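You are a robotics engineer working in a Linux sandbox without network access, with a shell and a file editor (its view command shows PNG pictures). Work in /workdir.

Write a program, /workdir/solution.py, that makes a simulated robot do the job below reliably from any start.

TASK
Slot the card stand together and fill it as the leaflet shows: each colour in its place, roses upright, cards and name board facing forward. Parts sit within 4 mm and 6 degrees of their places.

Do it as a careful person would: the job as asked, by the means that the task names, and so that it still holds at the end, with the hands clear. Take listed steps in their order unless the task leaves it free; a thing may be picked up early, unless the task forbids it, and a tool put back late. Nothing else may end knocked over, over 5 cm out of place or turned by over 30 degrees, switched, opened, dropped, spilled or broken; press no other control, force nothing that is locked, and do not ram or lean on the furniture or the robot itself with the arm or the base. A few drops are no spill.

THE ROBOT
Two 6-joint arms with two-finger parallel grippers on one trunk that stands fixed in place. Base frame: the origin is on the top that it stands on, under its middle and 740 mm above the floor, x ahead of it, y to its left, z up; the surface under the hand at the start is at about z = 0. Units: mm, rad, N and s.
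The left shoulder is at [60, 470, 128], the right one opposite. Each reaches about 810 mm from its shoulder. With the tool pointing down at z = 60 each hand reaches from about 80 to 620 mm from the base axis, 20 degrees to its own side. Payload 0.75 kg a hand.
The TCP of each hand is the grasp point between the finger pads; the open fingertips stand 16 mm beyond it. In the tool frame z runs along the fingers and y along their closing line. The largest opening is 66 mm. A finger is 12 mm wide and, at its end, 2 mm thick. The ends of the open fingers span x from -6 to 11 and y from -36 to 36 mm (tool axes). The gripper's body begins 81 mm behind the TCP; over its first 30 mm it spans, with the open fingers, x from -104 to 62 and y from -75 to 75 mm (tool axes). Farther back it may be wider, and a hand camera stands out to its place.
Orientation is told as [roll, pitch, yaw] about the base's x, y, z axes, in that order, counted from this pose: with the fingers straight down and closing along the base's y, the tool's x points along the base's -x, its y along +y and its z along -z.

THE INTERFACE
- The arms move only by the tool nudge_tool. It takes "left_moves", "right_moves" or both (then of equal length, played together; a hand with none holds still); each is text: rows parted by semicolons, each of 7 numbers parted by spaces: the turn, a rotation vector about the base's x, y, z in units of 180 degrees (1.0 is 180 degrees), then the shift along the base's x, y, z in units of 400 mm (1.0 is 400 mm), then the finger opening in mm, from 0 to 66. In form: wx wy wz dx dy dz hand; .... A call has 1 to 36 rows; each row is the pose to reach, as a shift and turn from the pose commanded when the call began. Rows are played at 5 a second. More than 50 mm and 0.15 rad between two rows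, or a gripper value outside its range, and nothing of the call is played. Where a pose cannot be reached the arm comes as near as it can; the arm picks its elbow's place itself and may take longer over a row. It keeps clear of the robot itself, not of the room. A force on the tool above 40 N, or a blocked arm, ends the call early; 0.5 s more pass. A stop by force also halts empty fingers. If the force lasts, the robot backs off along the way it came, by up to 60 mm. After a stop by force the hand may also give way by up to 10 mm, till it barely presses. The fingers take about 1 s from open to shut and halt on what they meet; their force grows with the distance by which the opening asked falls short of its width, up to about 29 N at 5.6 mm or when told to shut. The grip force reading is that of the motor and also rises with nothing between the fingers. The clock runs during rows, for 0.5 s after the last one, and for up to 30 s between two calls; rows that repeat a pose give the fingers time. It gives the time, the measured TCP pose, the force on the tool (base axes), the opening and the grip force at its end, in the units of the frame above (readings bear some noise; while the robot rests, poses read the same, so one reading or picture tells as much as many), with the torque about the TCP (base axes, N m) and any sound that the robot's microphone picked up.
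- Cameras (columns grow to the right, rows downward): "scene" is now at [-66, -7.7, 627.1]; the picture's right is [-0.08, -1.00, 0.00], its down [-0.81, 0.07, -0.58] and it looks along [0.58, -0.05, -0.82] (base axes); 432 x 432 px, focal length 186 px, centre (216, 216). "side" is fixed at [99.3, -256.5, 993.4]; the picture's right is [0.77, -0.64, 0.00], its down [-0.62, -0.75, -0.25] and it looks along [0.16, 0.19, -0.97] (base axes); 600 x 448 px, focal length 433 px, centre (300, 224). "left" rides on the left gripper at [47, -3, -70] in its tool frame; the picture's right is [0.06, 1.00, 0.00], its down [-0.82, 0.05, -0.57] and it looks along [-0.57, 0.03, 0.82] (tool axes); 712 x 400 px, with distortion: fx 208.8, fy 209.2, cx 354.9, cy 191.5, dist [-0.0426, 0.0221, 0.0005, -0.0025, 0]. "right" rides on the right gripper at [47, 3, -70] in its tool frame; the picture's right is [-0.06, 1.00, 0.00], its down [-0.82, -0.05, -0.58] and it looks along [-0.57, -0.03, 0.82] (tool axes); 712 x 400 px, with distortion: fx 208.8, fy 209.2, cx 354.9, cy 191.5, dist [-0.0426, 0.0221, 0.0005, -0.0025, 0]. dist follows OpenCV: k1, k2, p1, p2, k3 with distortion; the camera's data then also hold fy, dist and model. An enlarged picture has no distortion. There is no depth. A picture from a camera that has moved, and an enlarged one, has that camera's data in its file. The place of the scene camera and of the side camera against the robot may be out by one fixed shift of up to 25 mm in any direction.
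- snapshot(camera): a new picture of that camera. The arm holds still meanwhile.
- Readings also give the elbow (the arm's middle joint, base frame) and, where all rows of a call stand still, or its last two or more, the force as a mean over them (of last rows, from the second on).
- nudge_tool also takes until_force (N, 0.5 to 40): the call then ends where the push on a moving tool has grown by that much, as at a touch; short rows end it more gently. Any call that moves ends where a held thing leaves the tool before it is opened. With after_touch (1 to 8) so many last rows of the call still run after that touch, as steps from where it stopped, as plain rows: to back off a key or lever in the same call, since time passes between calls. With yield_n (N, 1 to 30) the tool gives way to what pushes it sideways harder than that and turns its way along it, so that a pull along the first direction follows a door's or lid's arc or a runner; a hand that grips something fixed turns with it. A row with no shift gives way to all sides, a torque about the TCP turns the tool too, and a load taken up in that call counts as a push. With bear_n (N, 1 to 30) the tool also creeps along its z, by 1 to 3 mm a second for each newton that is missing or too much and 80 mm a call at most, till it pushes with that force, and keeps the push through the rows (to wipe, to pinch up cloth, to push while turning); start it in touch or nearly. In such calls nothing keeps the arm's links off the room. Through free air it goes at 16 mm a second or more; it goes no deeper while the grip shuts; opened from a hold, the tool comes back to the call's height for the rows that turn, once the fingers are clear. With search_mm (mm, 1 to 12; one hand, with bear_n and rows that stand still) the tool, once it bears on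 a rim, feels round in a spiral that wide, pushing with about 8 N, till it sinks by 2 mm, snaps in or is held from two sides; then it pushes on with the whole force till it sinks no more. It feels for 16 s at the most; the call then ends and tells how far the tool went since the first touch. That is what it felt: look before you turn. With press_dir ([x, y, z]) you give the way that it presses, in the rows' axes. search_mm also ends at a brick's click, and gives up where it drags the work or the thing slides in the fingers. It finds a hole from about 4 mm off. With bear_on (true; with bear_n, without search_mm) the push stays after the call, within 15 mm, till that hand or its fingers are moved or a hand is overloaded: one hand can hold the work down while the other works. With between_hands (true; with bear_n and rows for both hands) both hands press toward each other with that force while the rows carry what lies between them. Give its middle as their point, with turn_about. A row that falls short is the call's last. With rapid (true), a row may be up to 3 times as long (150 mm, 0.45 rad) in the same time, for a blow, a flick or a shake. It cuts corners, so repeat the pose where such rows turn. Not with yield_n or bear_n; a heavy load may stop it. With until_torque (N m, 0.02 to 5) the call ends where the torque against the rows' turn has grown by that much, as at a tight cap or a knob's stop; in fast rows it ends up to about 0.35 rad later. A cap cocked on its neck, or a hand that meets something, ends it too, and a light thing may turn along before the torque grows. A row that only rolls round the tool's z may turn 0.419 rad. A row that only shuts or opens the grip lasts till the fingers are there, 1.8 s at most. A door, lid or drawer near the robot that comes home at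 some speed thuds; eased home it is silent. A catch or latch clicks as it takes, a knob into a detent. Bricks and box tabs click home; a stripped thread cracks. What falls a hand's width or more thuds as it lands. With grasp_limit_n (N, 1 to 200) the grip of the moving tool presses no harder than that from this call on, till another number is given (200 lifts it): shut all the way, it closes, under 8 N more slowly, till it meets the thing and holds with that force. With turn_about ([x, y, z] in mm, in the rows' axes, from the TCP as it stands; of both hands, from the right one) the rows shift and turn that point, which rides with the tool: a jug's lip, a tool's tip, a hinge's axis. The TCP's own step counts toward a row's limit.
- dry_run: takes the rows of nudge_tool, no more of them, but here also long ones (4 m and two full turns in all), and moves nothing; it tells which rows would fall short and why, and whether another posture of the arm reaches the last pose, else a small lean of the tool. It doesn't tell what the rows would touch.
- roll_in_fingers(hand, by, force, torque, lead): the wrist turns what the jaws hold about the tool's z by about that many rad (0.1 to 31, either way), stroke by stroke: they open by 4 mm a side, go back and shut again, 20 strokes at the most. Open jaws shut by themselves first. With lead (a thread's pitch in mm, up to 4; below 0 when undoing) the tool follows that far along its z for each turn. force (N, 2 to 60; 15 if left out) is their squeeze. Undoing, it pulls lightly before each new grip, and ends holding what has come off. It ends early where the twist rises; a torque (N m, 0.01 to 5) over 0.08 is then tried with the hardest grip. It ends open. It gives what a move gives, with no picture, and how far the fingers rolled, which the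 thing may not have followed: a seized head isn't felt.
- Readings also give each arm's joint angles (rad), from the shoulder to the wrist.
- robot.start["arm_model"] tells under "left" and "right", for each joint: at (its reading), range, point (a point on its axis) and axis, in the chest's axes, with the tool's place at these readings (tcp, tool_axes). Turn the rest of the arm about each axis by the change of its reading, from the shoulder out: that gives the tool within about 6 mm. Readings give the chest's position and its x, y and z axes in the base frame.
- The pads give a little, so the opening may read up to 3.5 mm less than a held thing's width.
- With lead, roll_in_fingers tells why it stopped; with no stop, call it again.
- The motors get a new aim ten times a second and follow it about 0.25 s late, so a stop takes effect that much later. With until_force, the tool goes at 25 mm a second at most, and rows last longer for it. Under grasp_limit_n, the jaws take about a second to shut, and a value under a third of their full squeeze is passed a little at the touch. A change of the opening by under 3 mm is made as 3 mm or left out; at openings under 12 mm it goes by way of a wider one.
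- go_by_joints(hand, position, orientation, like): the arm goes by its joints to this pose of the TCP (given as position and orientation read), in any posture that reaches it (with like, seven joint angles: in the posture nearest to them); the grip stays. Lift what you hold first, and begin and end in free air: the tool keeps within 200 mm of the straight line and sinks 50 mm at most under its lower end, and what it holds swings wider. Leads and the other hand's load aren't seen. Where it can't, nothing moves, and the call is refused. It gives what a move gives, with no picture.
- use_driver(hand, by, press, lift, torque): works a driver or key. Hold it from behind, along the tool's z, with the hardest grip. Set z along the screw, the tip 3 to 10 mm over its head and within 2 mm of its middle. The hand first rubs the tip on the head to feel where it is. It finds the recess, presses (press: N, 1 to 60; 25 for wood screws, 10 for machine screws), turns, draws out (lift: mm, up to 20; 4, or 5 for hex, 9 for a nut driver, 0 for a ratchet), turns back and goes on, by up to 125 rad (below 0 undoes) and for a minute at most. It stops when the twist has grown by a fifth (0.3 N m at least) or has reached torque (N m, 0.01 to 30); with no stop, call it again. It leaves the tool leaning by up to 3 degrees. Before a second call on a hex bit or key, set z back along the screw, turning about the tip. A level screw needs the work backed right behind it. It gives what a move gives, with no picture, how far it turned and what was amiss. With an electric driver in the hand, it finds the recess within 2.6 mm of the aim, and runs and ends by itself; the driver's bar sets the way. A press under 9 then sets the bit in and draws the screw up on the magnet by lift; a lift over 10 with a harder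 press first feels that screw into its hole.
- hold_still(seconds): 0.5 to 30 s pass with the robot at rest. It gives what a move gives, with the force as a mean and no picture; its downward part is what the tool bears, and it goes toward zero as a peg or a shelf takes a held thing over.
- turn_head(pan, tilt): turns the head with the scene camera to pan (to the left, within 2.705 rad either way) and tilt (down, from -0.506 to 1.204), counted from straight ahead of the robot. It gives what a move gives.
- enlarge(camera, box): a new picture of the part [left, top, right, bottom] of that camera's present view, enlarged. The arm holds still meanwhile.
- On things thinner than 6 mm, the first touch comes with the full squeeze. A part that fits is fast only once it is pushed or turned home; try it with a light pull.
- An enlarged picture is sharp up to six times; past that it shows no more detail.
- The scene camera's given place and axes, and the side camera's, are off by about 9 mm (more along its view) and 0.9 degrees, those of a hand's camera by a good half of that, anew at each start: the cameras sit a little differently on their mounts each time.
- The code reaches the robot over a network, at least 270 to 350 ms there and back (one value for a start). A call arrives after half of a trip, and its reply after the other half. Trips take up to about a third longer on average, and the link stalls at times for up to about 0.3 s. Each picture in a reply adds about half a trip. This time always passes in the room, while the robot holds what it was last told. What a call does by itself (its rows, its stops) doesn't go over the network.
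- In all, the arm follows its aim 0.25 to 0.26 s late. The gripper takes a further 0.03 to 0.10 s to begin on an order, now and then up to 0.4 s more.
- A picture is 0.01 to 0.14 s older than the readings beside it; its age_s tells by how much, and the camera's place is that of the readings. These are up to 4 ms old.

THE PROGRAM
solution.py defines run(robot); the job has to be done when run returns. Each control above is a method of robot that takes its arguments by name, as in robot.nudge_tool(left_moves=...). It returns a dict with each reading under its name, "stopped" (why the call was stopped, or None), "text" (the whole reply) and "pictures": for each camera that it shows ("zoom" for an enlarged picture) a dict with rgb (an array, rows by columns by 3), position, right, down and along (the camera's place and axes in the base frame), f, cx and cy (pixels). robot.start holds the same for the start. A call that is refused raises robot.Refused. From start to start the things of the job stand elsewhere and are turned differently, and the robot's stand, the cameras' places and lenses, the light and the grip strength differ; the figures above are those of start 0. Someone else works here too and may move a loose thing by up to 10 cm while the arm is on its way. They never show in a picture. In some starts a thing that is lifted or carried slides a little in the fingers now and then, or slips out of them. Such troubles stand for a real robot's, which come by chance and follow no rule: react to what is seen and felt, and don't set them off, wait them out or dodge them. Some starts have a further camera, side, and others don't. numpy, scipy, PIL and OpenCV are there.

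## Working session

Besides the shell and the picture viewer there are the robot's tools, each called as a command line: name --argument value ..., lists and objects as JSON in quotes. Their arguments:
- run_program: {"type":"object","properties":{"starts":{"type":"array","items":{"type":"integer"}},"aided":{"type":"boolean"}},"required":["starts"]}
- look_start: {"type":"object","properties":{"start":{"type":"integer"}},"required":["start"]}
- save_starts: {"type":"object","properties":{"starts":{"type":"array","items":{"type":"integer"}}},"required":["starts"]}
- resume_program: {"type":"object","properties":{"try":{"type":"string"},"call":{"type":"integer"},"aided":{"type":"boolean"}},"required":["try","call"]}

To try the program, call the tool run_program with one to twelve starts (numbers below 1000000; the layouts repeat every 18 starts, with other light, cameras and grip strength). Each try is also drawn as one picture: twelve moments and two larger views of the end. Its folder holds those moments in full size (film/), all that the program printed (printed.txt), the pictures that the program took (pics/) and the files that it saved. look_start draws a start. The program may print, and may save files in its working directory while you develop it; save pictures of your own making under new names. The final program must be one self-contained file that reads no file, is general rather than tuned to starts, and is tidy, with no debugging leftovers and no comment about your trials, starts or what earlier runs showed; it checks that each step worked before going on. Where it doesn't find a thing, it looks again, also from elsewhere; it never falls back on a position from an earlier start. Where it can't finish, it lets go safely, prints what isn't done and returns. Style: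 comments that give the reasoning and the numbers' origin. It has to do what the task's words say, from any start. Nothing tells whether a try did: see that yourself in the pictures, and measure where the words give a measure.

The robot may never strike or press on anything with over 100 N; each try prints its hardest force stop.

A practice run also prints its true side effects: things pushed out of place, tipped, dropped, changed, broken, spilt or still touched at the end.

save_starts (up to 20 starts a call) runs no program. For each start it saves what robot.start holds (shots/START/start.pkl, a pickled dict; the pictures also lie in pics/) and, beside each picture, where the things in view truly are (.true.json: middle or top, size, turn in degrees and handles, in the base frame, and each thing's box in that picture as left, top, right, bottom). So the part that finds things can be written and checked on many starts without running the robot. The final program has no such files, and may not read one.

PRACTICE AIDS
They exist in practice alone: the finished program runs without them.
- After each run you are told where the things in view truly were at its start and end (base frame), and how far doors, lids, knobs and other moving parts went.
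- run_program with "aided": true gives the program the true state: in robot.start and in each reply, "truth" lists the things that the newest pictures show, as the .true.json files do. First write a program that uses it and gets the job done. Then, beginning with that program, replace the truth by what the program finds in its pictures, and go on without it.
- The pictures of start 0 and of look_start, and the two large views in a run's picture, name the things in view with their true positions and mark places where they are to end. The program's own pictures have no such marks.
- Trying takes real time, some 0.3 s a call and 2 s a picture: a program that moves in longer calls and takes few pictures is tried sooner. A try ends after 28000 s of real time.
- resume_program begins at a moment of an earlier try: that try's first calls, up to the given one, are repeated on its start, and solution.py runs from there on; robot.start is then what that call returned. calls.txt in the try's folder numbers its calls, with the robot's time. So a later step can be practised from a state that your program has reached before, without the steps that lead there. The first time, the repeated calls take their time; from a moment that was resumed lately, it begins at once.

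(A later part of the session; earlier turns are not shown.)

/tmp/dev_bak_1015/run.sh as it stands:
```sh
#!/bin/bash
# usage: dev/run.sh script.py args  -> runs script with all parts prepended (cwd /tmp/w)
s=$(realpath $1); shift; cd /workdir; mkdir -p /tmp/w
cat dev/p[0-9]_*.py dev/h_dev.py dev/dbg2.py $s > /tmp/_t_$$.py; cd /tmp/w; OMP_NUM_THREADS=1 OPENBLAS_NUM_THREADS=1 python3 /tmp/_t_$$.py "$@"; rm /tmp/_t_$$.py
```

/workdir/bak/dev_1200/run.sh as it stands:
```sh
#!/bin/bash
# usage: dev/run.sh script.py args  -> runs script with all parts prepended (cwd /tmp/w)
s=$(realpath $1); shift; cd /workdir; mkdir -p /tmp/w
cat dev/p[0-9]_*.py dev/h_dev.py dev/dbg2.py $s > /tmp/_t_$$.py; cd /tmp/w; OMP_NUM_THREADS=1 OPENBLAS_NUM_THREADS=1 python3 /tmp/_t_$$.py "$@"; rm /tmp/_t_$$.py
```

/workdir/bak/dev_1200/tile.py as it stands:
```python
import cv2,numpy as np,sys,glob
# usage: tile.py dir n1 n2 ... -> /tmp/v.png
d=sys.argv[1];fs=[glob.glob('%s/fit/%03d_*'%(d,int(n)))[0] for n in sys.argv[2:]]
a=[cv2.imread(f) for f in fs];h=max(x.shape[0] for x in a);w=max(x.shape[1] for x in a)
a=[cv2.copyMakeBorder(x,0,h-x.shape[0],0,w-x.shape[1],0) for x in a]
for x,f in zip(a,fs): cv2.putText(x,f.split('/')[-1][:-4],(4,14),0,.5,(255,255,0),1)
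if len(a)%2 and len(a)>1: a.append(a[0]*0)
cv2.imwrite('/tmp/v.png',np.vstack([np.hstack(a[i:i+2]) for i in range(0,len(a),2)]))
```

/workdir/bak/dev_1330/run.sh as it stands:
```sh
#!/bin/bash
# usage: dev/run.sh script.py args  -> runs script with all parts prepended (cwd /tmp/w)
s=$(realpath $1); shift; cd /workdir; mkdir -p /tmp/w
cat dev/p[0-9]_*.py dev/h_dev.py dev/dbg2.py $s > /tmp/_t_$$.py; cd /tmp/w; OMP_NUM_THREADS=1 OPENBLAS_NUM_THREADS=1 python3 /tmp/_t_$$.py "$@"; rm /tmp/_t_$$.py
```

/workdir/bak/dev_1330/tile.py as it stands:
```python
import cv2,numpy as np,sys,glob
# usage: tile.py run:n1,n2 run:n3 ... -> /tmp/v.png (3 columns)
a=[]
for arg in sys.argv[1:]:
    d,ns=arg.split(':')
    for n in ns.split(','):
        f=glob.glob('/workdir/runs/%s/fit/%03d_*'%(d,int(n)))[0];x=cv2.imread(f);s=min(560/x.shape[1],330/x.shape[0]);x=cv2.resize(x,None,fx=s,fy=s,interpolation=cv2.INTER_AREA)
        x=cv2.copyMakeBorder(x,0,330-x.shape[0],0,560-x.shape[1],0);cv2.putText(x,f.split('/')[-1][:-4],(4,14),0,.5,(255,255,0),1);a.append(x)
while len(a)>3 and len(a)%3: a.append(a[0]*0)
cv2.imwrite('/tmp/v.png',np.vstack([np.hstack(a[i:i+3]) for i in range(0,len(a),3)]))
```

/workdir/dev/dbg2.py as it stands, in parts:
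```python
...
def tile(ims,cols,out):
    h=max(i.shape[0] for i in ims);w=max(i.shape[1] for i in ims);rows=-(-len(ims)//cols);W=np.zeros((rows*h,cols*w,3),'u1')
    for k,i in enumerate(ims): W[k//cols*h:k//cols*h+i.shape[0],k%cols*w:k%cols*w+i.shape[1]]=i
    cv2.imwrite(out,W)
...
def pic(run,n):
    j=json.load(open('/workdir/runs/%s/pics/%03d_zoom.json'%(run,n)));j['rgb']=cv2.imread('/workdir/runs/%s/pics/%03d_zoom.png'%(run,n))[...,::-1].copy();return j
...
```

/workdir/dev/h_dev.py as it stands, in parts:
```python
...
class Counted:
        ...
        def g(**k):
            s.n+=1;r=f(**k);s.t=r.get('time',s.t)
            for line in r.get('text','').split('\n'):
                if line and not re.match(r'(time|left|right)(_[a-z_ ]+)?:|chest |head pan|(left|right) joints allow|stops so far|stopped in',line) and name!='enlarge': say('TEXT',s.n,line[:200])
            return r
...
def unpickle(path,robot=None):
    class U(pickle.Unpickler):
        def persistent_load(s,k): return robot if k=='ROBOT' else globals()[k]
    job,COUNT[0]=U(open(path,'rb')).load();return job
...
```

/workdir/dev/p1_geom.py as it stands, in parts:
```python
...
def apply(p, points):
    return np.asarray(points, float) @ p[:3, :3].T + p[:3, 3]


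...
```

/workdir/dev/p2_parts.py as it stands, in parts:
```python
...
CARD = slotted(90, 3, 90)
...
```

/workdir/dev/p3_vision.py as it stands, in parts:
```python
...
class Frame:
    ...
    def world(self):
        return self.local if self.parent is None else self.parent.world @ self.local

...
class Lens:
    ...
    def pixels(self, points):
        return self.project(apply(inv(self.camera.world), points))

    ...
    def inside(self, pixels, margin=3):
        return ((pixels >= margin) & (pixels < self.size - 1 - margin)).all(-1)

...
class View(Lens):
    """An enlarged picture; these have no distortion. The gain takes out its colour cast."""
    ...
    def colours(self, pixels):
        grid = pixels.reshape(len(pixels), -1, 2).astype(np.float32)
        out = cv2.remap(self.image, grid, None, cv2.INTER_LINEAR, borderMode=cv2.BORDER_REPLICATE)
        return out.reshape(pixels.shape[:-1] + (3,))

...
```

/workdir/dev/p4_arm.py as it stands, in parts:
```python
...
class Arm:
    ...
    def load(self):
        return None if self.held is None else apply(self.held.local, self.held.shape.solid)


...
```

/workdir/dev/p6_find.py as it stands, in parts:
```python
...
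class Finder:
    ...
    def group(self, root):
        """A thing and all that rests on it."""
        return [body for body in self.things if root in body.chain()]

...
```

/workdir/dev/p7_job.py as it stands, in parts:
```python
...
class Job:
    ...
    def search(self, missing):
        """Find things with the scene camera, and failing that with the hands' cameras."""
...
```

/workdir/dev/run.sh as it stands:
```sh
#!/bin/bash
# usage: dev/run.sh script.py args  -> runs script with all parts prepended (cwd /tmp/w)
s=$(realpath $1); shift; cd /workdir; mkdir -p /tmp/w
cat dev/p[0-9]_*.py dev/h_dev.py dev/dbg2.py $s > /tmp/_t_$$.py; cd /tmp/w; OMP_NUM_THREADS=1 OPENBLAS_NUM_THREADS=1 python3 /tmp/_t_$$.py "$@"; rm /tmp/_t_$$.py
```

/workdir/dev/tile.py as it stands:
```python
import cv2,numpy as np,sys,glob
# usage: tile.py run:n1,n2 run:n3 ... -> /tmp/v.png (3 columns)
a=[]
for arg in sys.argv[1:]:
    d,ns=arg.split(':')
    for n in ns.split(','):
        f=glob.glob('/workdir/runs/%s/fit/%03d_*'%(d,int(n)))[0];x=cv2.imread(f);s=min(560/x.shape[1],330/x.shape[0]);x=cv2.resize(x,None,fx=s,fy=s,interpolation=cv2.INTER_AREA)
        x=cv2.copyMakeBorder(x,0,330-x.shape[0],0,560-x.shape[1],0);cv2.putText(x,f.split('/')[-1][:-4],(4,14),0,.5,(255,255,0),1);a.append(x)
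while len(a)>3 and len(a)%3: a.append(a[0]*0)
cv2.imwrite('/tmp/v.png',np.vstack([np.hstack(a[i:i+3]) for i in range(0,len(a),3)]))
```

View /tmp/v.png

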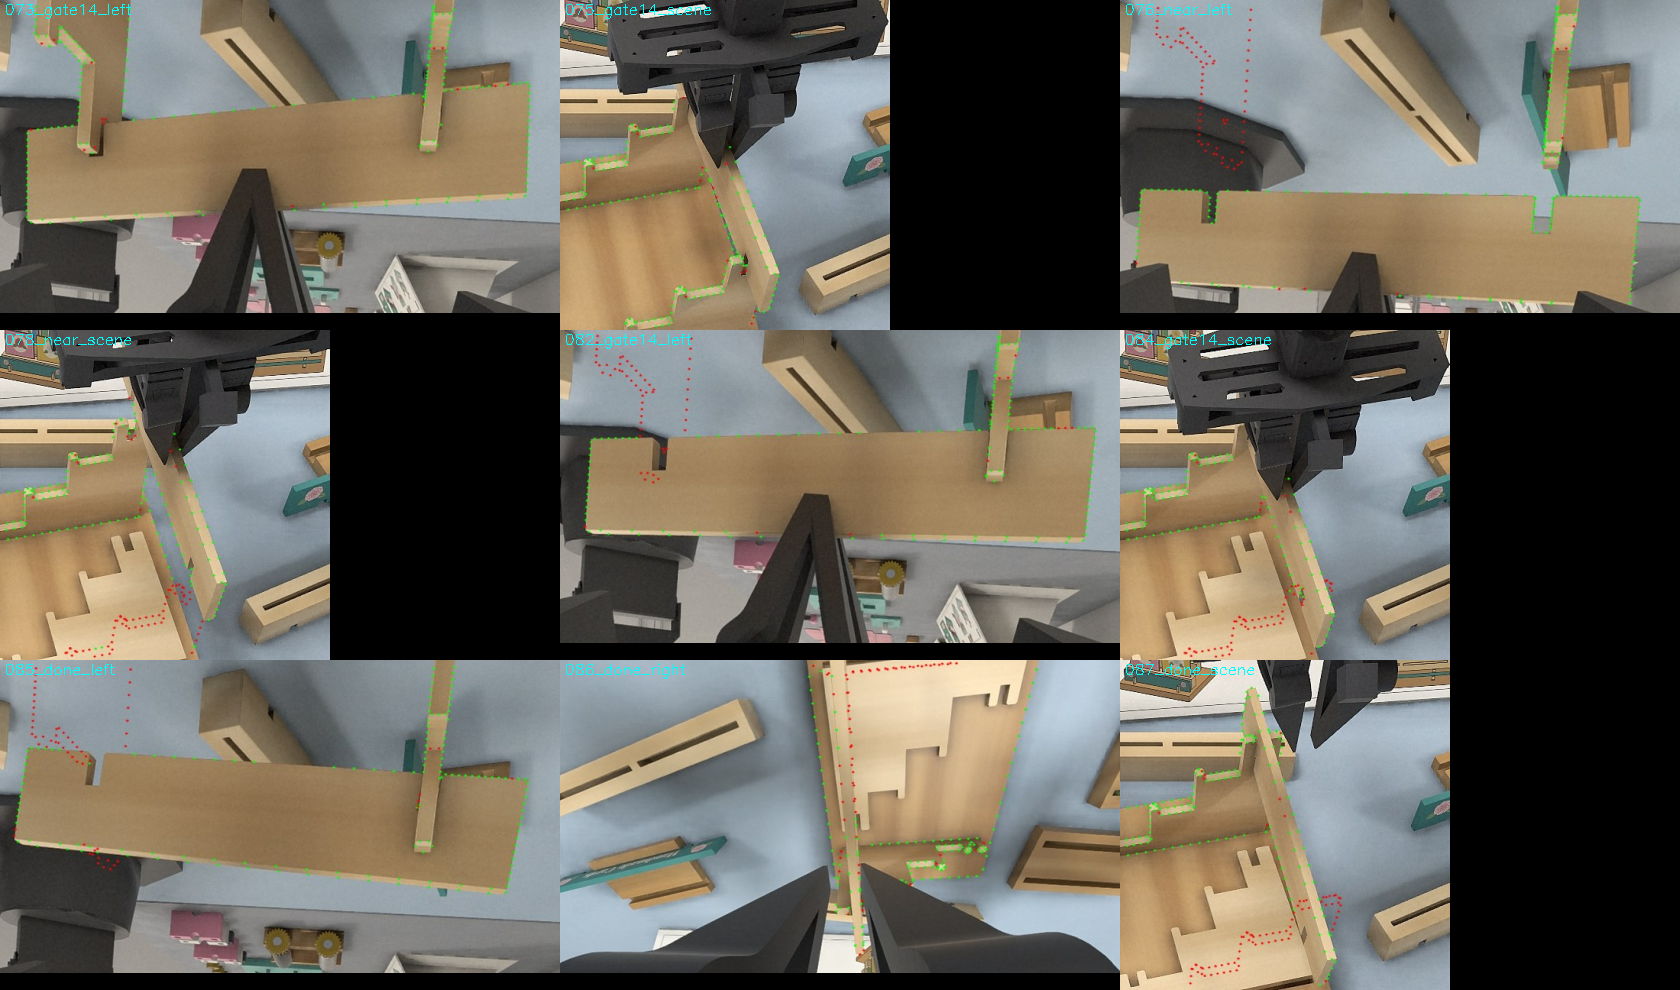

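```bash
cd /workdir/runs; cat 01[89]_*/log.txt 020_*/log.txt | grep -c PLACED; for d in 018_* 019_* 020_*; do grep -B3 "CAUGHT" $d/log.txt | grep -E "CAUGHT|misses" | cut -c1-100 | paste - - | sed "s/^/$d/" ; done | grep -v "019_start41" | sed 's/tilt/t/; s/in hand.*CAUGHT/CAUGHT/' | cut -c1-170
```

```text
334
018_start20  misses [-0.9   0.93 12.08 -1.83  0.92 12.51] t [ 0.18 -0.3   0.38] CAUGHT left panel 13
018_start20  misses [ 0.13 -3.44 13.68 -0.65 -3.57  7.78] t [-2.42  0.61  0.31] CAUGHT left panel 13
018_start20  misses [ 0.16 -3.01 13.54 -0.08 -3.08  9.07] t [-1.83  0.02  0.1 ] CAUGHT right panel 13
018_start26  misses [-0.11  0.97 10.51 -0.89  0.96 12.05] t [0.63 0.   0.32] CAUGHT right panel 13
018_start26  misses [-0.32 -1.66  7.68 -0.32 -2.14  7.82] t [-0.46 -0.08 -0.19] CAUGHT back ledge 7
018_start28  misses [ 0.38 -2.65 13.93  0.75 -2.89  5.79] t [-3.33  0.13 -0.16] CAUGHT left panel 13
018_start28  misses [-0.04  0.45 11.88 -1.16  0.45 11.52] t [-0.14 -0.2   0.46] CAUGHT left panel 13
018_start28  misses [-0.14  1.26 16.3  -0.55 -0.69  5.77] t [ 0.19  4.31 -0.81] CAUGHT back rail 14
018_start29  misses [ 0.23  1.18 11.36 -1.    1.17 11.87] t [0.21 0.33 0.5 ] CAUGHT right panel 13
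018_start29  misses [ 1.54  1.34 17.28  1.54  1.32 17.13] t [ 0.5   0.1  -0.01] CAUGHT blue card 18.0
018_start29  misses [ 3.11 -0.34 16.87  3.11 -0.88 17.81] t [ 0.05 -0.6  -0.34] CAUGHT green card 18.0
018_start33  misses [-0.5  -2.05 13.66  0.08 -2.28  5.8 ] t [-3.22  0.18 -0.24] CAUGHT left panel 13
019_start33  misses [ 0.04 -2.09 13.59 -0.02 -2.23  7.37] t [-2.55  0.03  0.02] CAUGHT left panel 13
019_start33  misses [-0.32 -2.68 13.7  -0.01 -2.82  7.38] t [-2.59 -0.02 -0.13] CAUGHT right panel 13
019_start40  misses [-5.17  0.02 23.46 -5.22  0.32 20.35] t [0.31 1.98 0.19] CAUGHT red card 18.0
019_start43  misses [ 1.56 -1.22  6.57  1.19  1.84 16.24] t [-0.17 -3.96  1.25] CAUGHT back rail 14
019_start48  misses [ 0.24 -3.23 13.45 -0.26 -3.41  6.24] t [-2.95  0.05  0.2 ] CAUGHT left panel 13
019_start48  misses [ 0.28  1.29 12.1  -0.13  0.28  1.4 ] t [ 0.41  4.39 -0.43] CAUGHT name board 6
019_start48  misses [ 0.63  1.24 12.21  0.62  2.62 12.03] t [0.29 0.07 0.57] CAUGHT name board 6
019_start48  misses [ 0.09  1.1  12.19 -0.33  0.34  1.37] t [-0.37  4.43 -0.3 ] CAUGHT name board 6
019_start48  misses [-0.24  1.77 12.22 -0.49  0.53  3.92] t [-0.14  3.4  -0.51] CAUGHT name board 6
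019_start48  misses [ 0.48 -1.09 17.15  0.48 -0.93 16.62] t [0.36 0.34 0.1 ] CAUGHT blue card 18.0
019_start49  misses [-2.22 -0.45 14.65 -2.22 -0.66 13.88] t [ 0.55  0.32 -0.09] CAUGHT back rail 14
020_start53  misses [ 1.58 -0.99 13.03  0.83 -1.08  8.02] t [-2.05  0.15  0.3 ] CAUGHT right panel 13
020_start55  misses [-0.05 -4.94 13.83 -0.3  -5.12  6.8 ] t [-2.88  0.15  0.1 ] CAUGHT right panel 13
020_start56  misses [ 0.62 -0.11  7.57  0.33  1.51 16.42] t [-0.08 -3.63  0.66] CAUGHT back rail 14
020_start63  misses [-1.39  0.19 12.54 -1.86  0.19 12.64] t [0.04 0.39 0.19] CAUGHT left panel 13
020_start63  misses [-0.99  0.41 11.97 -0.95  0.41 12.27] t [ 0.12  0.5  -0.02] CAUGHT left panel 13
020_start63  misses [ 0.7  -0.66 12.93 -0.17 -0.72  8.9 ] t [-1.65  0.33  0.35] CAUGHT left panel 13
020_start63  misses [-0.4   0.77 10.55 -1.95  0.76 11.84] t [ 0.53 -0.54  0.63] CAUGHT right panel 13
020_start63  misses [-0.38  1.03 16.12 -0.79 -0.71  5.6 ] t [-0.29  4.31 -0.7 ] CAUGHT back rail 14
020_start64  misses [-0.55 -0.36 12.69 -0.02 -0.48  6.87] t [-2.38  0.83 -0.23] CAUGHT right panel 13
020_start65  misses [-0.58 -2.67 12.07 -0.58 -2.51 12.03] t [-0.67  0.02  0.07] CAUGHT name board 6
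020_start65  misses [-0.18  0.56 16.87 -0.18  0.88 16.8 ] t [0.44 0.04 0.2 ] CAUGHT red card 18.0
```

```bash
cd /workdir/runs; cat > /tmp/s2.py <<'E'
import glob,re,numpy as np,sys
np.set_printoptions(suppress=True,precision=1,linewidth=200)
def nums(l): return np.array([float(x) for x in re.search(r'\[(.*?)\]',l).group(1).split()])
R={}
for f in sorted(glob.glob('01[89]_*/log.txt')+glob.glob('02*/log.txt')):
    seat=None;cur=None
    for l in open(f):
        if l.startswith('====='): seat=' '.join(l.split()[1:3]);seat='card' if 'card' in seat else 'panel' if 'panel' in seat else seat
        elif l.startswith('  start'): cur=[nums(l)];R.setdefault(seat,[]).append([f[:11],cur,True])
        elif l.startswith('  misses') and cur is not None: cur.append(nums(l))
        elif 'CAUGHT' in l: R[seat][-1][2]=False;cur=None
        elif l.startswith('  end'): cur=None
for s,v in R.items():
    v=[x for x in v if abs(x[1][0][0])<20]
    st=np.array([x[1][0] for x in v]);g=np.array([x[1][1] for x in v])
    print(s,len(v),'caught',sum(not x[2] for x in v),'start mean',st.mean(0)[[0,1,3,4]],'sd',st.std(0)[[0,1,3,4]],'z',st[:,2].mean().round(1),'| gate mean',g.mean(0)[[0,1,3,4]],'sd',g.std(0)[[0,1,3,4]])
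for s in ('back rail','name board'):
  for x in R[s]:
    if not x[2] or np.abs(x[1][1][[1,4]]).max()>1: print(s,x[0],x[2],*[y for y in x[1]])
E
python3 /tmp/s2.py
```

```text
panel 75 caught 19 start mean [-0.   0.1  0.   0.1] sd [0.6 0.7 0.6 0.7] z 17.5 | gate mean [-0.1 -0.3 -0.3 -0.3] sd [0.4 1.1 0.5 1.1]
back rail 33 caught 5 start mean [0.  0.  0.  0.1] sd [0.4 0.5 0.4 0.4] z 33.9 | gate mean [0.2 0.1 0.2 0. ] sd [0.5 0.6 0.5 0.7]
front ledge 25 caught 0 start mean [-0.1 -0.2 -0.1 -0.1] sd [0.4 0.3 0.4 0.4] z 19.2 | gate mean [ 0.3 -0.6  0.3 -0.5] sd [0.6 0.4 0.6 0.5]
middle ledge 25 caught 0 start mean [-0.  -0.1 -0.  -0.1] sd [0.5 0.4 0.5 0.3] z 19.2 | gate mean [-0.  -0.2 -0.  -0.2] sd [0.6 0.4 0.6 0.4]
back ledge 26 caught 1 start mean [-0.1  0.1 -0.1  0.1] sd [0.5 0.4 0.5 0.3] z 18.7 | gate mean [0.1 0.6 0.1 0.5] sd [0.7 0.5 0.7 0.5]
name board 30 caught 5 start mean [0.1 0.3 0.1 0.3] sd [0.4 0.6 0.4 0.6] z 21.6 | gate mean [0.1 0.5 0.1 0.6] sd [0.5 1.  0.5 1. ]
card 157 caught 5 start mean [-0. -0. -0.  0.] sd [0.5 0.4 0.5 0.4] z 22.0 | gate mean [ 0.1 -0.1  0.1 -0. ] sd [1.1 0.5 1.1 0.5]
back rail 018_start26 True [-0.2  0.4 33.2 -0.2 -0.5 33.9] [-0.1  1.3 26.1 -0.1  0.2 26.7] [ 0.2  0.5 11.   0.2  0.1  9.9]
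back rail 018_start28 False [-0.1 -0.1 34.4 -0.1 -0.5 34.2] [ 0.4  0.7 25.1  0.4 -0.2 25.1] [-0.1  1.3 16.3 -0.6 -0.7  5.8]
back rail 019_start43 False [-0.2 -0.2 33.1 -0.2  0.3 32. ] [-0.4 -0.1 26.4 -0.5  1.9 24.9] [ 1.6 -1.2  6.6  1.2  1.8 16.2]
back rail 019_start49 False [ 0.  -0.3 34.6  0.  -0.3 34.7] [-1.4 -0.6 24.8 -1.4 -0.6 24.9] [-2.2 -0.5 14.7 -2.2 -0.7 13.9]
back rail 019_start49 True [ 0.9 -0.6 33.9  0.9 -0.5 33.2] [ 0.1 -1.2 25.9  0.1 -0.8 25.5] [-0.2 -0.5 12.  -0.2 -0.6 11.9]
back rail 020_start36 True [ 0.1  0.1 32.7  0.1 -0.5 32.6] [ 0.3  1.1 25.9  0.3  0.3 25.8] [ 0.3 -0.1 10.4  0.3  0.2 10.3]
back rail 020_start56 False [-0.7 -0.3 33.8 -0.7 -0.2 33.7] [ 0.1  0.9 26.7  0.1  1.5 26.5] [ 0.6 -0.1  7.6  0.3  1.5 16.4]
back rail 020_start63 False [ 0.5 -0.2 34.3  0.5 -0.2 34. ] [ 0.3  0.8 25.7  0.3  0.1 25.3] [-0.4  1.  16.1 -0.8 -0.7  5.6]
name board 018_start20 True [-0.1 -0.1 21.2 -0.1 -0.7 21.4] [ 0.3  1.3 14.7  0.3  0.5 14.5] [0.2 1.1 2.6 0.2 0.8 2.3]
name board 019_start33 True [ 0.2 -0.2 21.1  0.2 -0.3 21.8] [-0.1  1.9 13.8 -0.1  2.  14. ] [0.1 0.2 3.  0.1 0.6 3. ]
name board 019_start48 False [ 1.2  1.2 20.1  1.2  0.8 20.7] [ 0.7  2.3 14.5  0.7  1.6 15.1] [ 0.3  1.3 12.1 -0.1  0.3  1.4]
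name board 019_start48 False [ 1.4  1.8 18.7  1.4  2.3 18.5] [ 0.5  2.8 14.3  0.5  3.9 14.3] [ 0.6  1.2 12.2  0.6  2.6 12. ]
name board 019_start48 False [ 0.1  1.1 19.9  0.1  0.7 19.9] [ 0.4  2.3 14.3  0.4  1.9 14.3] [ 0.1  1.1 12.2 -0.3  0.3  1.4]
name board 019_start48 False [-0.5  1.8 19.1 -0.5  1.9 19.1] [-0.3  1.7 16.3 -0.3  1.7 16.4] [-0.2  1.8 12.2 -0.5  0.5  3.9]
name board 019_start48 True [ 0.1 -0.1 20.6  0.   0.7 20.6] [-0.4  0.6 14.9 -0.4  2.2 15. ] [ 0.2 -0.1  4.6  0.2  1.   4.8]
name board 020_start65 False [-0.3  0.1 22.9 -0.3  0.  22.4] [-0.6 -1.7 14.9 -0.6 -1.6 13.6] [-0.6 -2.7 12.1 -0.6 -2.5 12. ]
```

```bash
cd /workdir; grep -E "fit .* above" runs/020_start64/log.txt | tail -6 | cut -c1-60; python3 dev/tile.py 020_start64:$(grep -E "fit .* above" runs/020_start64/log.txt | tail -6 | awk '{printf "%s%d",(NR>1?",":""),$2-2}')
```

```text
 fit 182 above rank0 purple 0.94/23 base 0.83/13 panel 0.88/
 fit 201 above rank0 red 0.96/17 base 0.97/18 panel 0.64/46 
 fit 220 above rank0 blue 0.76/36 base 0.87/16 panel 0.87/42
 fit 239 above rank0 green 1.00/10 base 0.88/22 panel 0.54/6
 fit 258 above rank0 pink 0.96/28 base 0.90/25 panel 0.71/43
 fit 277 above rank0 yellow 0.91/30 base 0.93/28 panel 0.62/
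```

View /tmp/v.png

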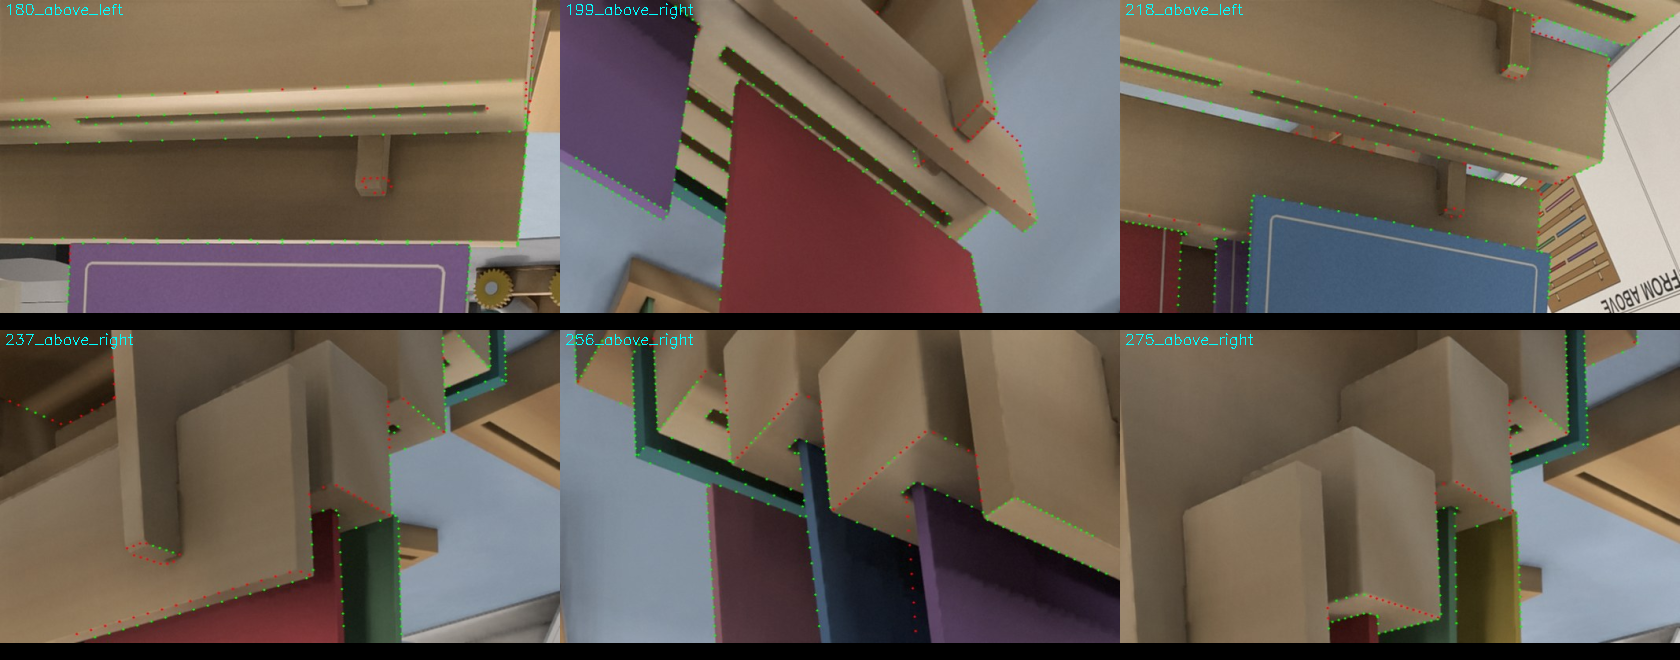

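```bash
cd /workdir; cat > /tmp/a.py <<'E'
ims=[]
for run in ('020_start41','020_start40','020_start60'):
    f=sorted(glob.glob('/workdir/runs/%s/state/*yellow*'%run))[0];j=unpickle(f)
    n=int(os.path.basename(f)[:3])
    fs=sorted(glob.glob('/workdir/runs/%s/pics/*_zoom.json'%run))
    for g in fs[::-1]:
        k=int(os.path.basename(g)[:3])
        if k>n: continue
        p=pic(run,k)
        if np.linalg.norm(np.array(p['position'])-j.cell.scene.world[:3,3])<60: break
    v=View(p,j.cell.scene,j.cell.gains[j.cell.scene])
    for s in j.seats[-3:-1]:
        c=s.part;g=np.mgrid[-45:45:.4,90:0:-.4].T;pts=np.stack([g[...,0],g[...,0]*0-1.5,g[...,1]],-1)
        ims.append(np.clip(v.colours(v.pixels(apply(c.world,pts)))*1.3,0,255)[...,::-1].astype('u1'))
tile(ims,6,'/tmp/v.png')
E
dev/run.sh /tmp/a.py
```

```text
(no output)
```

View /tmp/v.png

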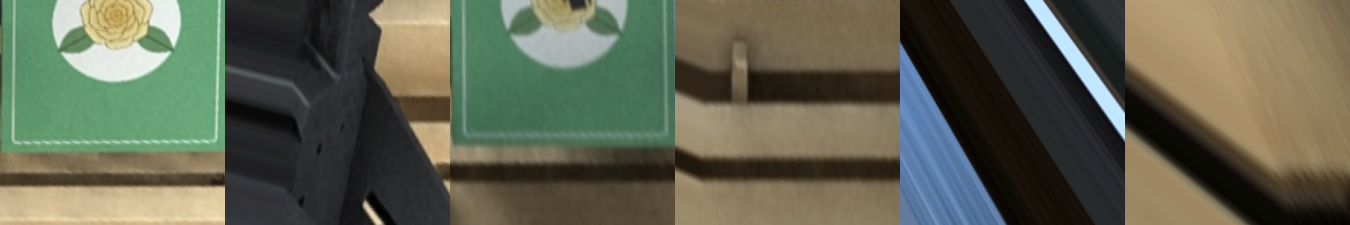

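```bash
cd /workdir; cat > /tmp/a.py <<'E'
ims=[]
for run in ('020_start41','020_start40'):
    f=sorted(glob.glob('/workdir/runs/%s/state/*yellow*'%run))[0];j=unpickle(f)
    fs=sorted(glob.glob('/workdir/runs/%s/pics/*_zoom.json'%run))
    ks=[]
    for g in fs[::-1]:
        k=int(os.path.basename(g)[:3]);p=pic(run,k)
        if np.linalg.norm(np.array(p['position'])-j.cell.scene.world[:3,3])<60:
            v=View(p,j.cell.scene,j.cell.gains[j.cell.scene]);ks.append(v)
        if len(ks)>24: break
    # the 'done' views have the largest windows that hold the whole card
    for s in j.seats[-6:]:
        P=j.base.world@s.local;g=np.mgrid[-45:45:.4,90:0:-.4].T;pts=np.stack([g[...,0],g[...,0]*0-1.5,g[...,1]],-1)
        cs=apply(P,CARD.corners)
        v=min(ks,key=lambda v:np.abs(v.pixels(cs).mean(0)-v.size/2).sum()+1e3*(~v.inside(v.pixels(cs),0)).sum())
        im=np.ascontiguousarray(np.clip(v.colours(v.pixels(apply(P,pts)))*1.3,0,255)[...,::-1].astype('u1'))
        cv2.circle(im,(112,int((90-52)/.4)),int(25.5/.4),(0,0,255),1);ims.append(im)
tile(ims,6,'/tmp/v.png')
E
dev/run.sh /tmp/a.py
```

```text
(no output)
```

View /tmp/v.png

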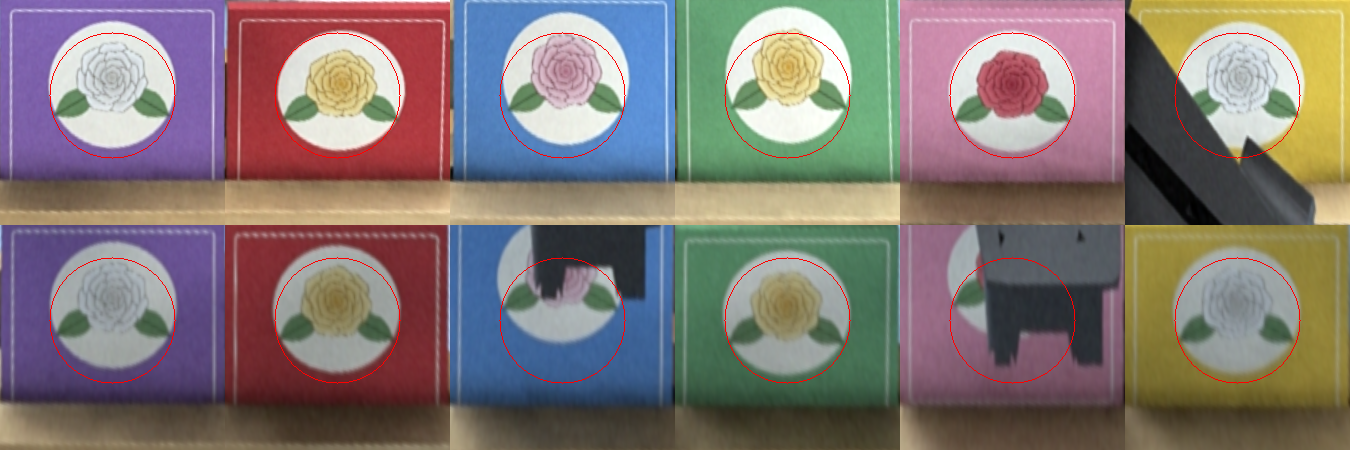

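```bash
cd /workdir/runs; cat 01[89]*/log.txt 020*/log.txt | grep " fingers finger" | awk '{split($5,a,"/");split($7,b,"/"); m=(a[1]<b[1])?a[1]:b[1]; print m}' | sort -n | uniq -c | tr '\n' ' '; echo; ls 020_start52/pics | head -30 | tr '\n' ' '; python3 -c "
import json,cv2
for k in (7,10):
  print(json.load(open('020_start52/pics/%03d_zoom.json'%k)),cv2.imread('020_start52/pics/%03d_zoom.png'%k).shape)"; head -12 020_start52/calls.txt
```

```text
      1 0.06       1 0.08       1 0.11       2 0.48       1 0.51       3 0.52       1 0.54       1 0.55       1 0.56       3 0.58      10 0.59       6 0.60      12 0.61       9 0.62       8 0.63       5 0.64      15 0.65      13 0.66       9 0.67      14 0.68      13 0.69      23 0.70      11 0.71      13 0.72       1 0.73       3 0.74 
000_left.json 000_left.png 000_right.json 000_right.png 000_scene.json 000_scene.png 000_side.json 000_side.png 005_zoom.json 005_zoom.png 007_zoom.json 007_zoom.png 008_zoom.json 008_zoom.png 009_zoom.json 009_zoom.png 010_zoom.json 010_zoom.png 011_zoom.json 011_zoom.png 014_zoom.json 014_zoom.png 015_zoom.json 015_zoom.png 016_zoom.json 016_zoom.png 019_zoom.json 019_zoom.png 020_zoom.json 020_zoom.png {'position': [-82.8, 0.1, 612.1], 'right': [0.0019, -1.0, 0.0], 'down': [-0.9042, -0.0017, -0.4272], 'along': [0.4272, 0.0008, -0.9042], 'f': 463.5, 'cx': 216.0, 'cy': 148.5, 'age_s': 0.029} (432, 432, 3)
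{'position': [-82.8, 0.1, 612.1], 'right': [0.0019, -1.0, 0.0], 'down': [-0.9042, -0.0017, -0.4272], 'along': [0.4272, 0.0008, -0.9042], 'f': 593.3, 'cx': 217.7, 'cy': 394.0, 'age_s': 0.031} (432, 432, 3)
1 4.8 s nudge_tool
2 6.6 s nudge_tool
3 11.6 s nudge_tool
4 11.9 s enlarge
5 12.4 s enlarge
6 12.9 s enlarge
7 13.4 s enlarge
8 13.9 s enlarge
9 14.4 s enlarge
10 34.2 s nudge_tool
11 34.6 s enlarge
12 35.2 s enlarge
```

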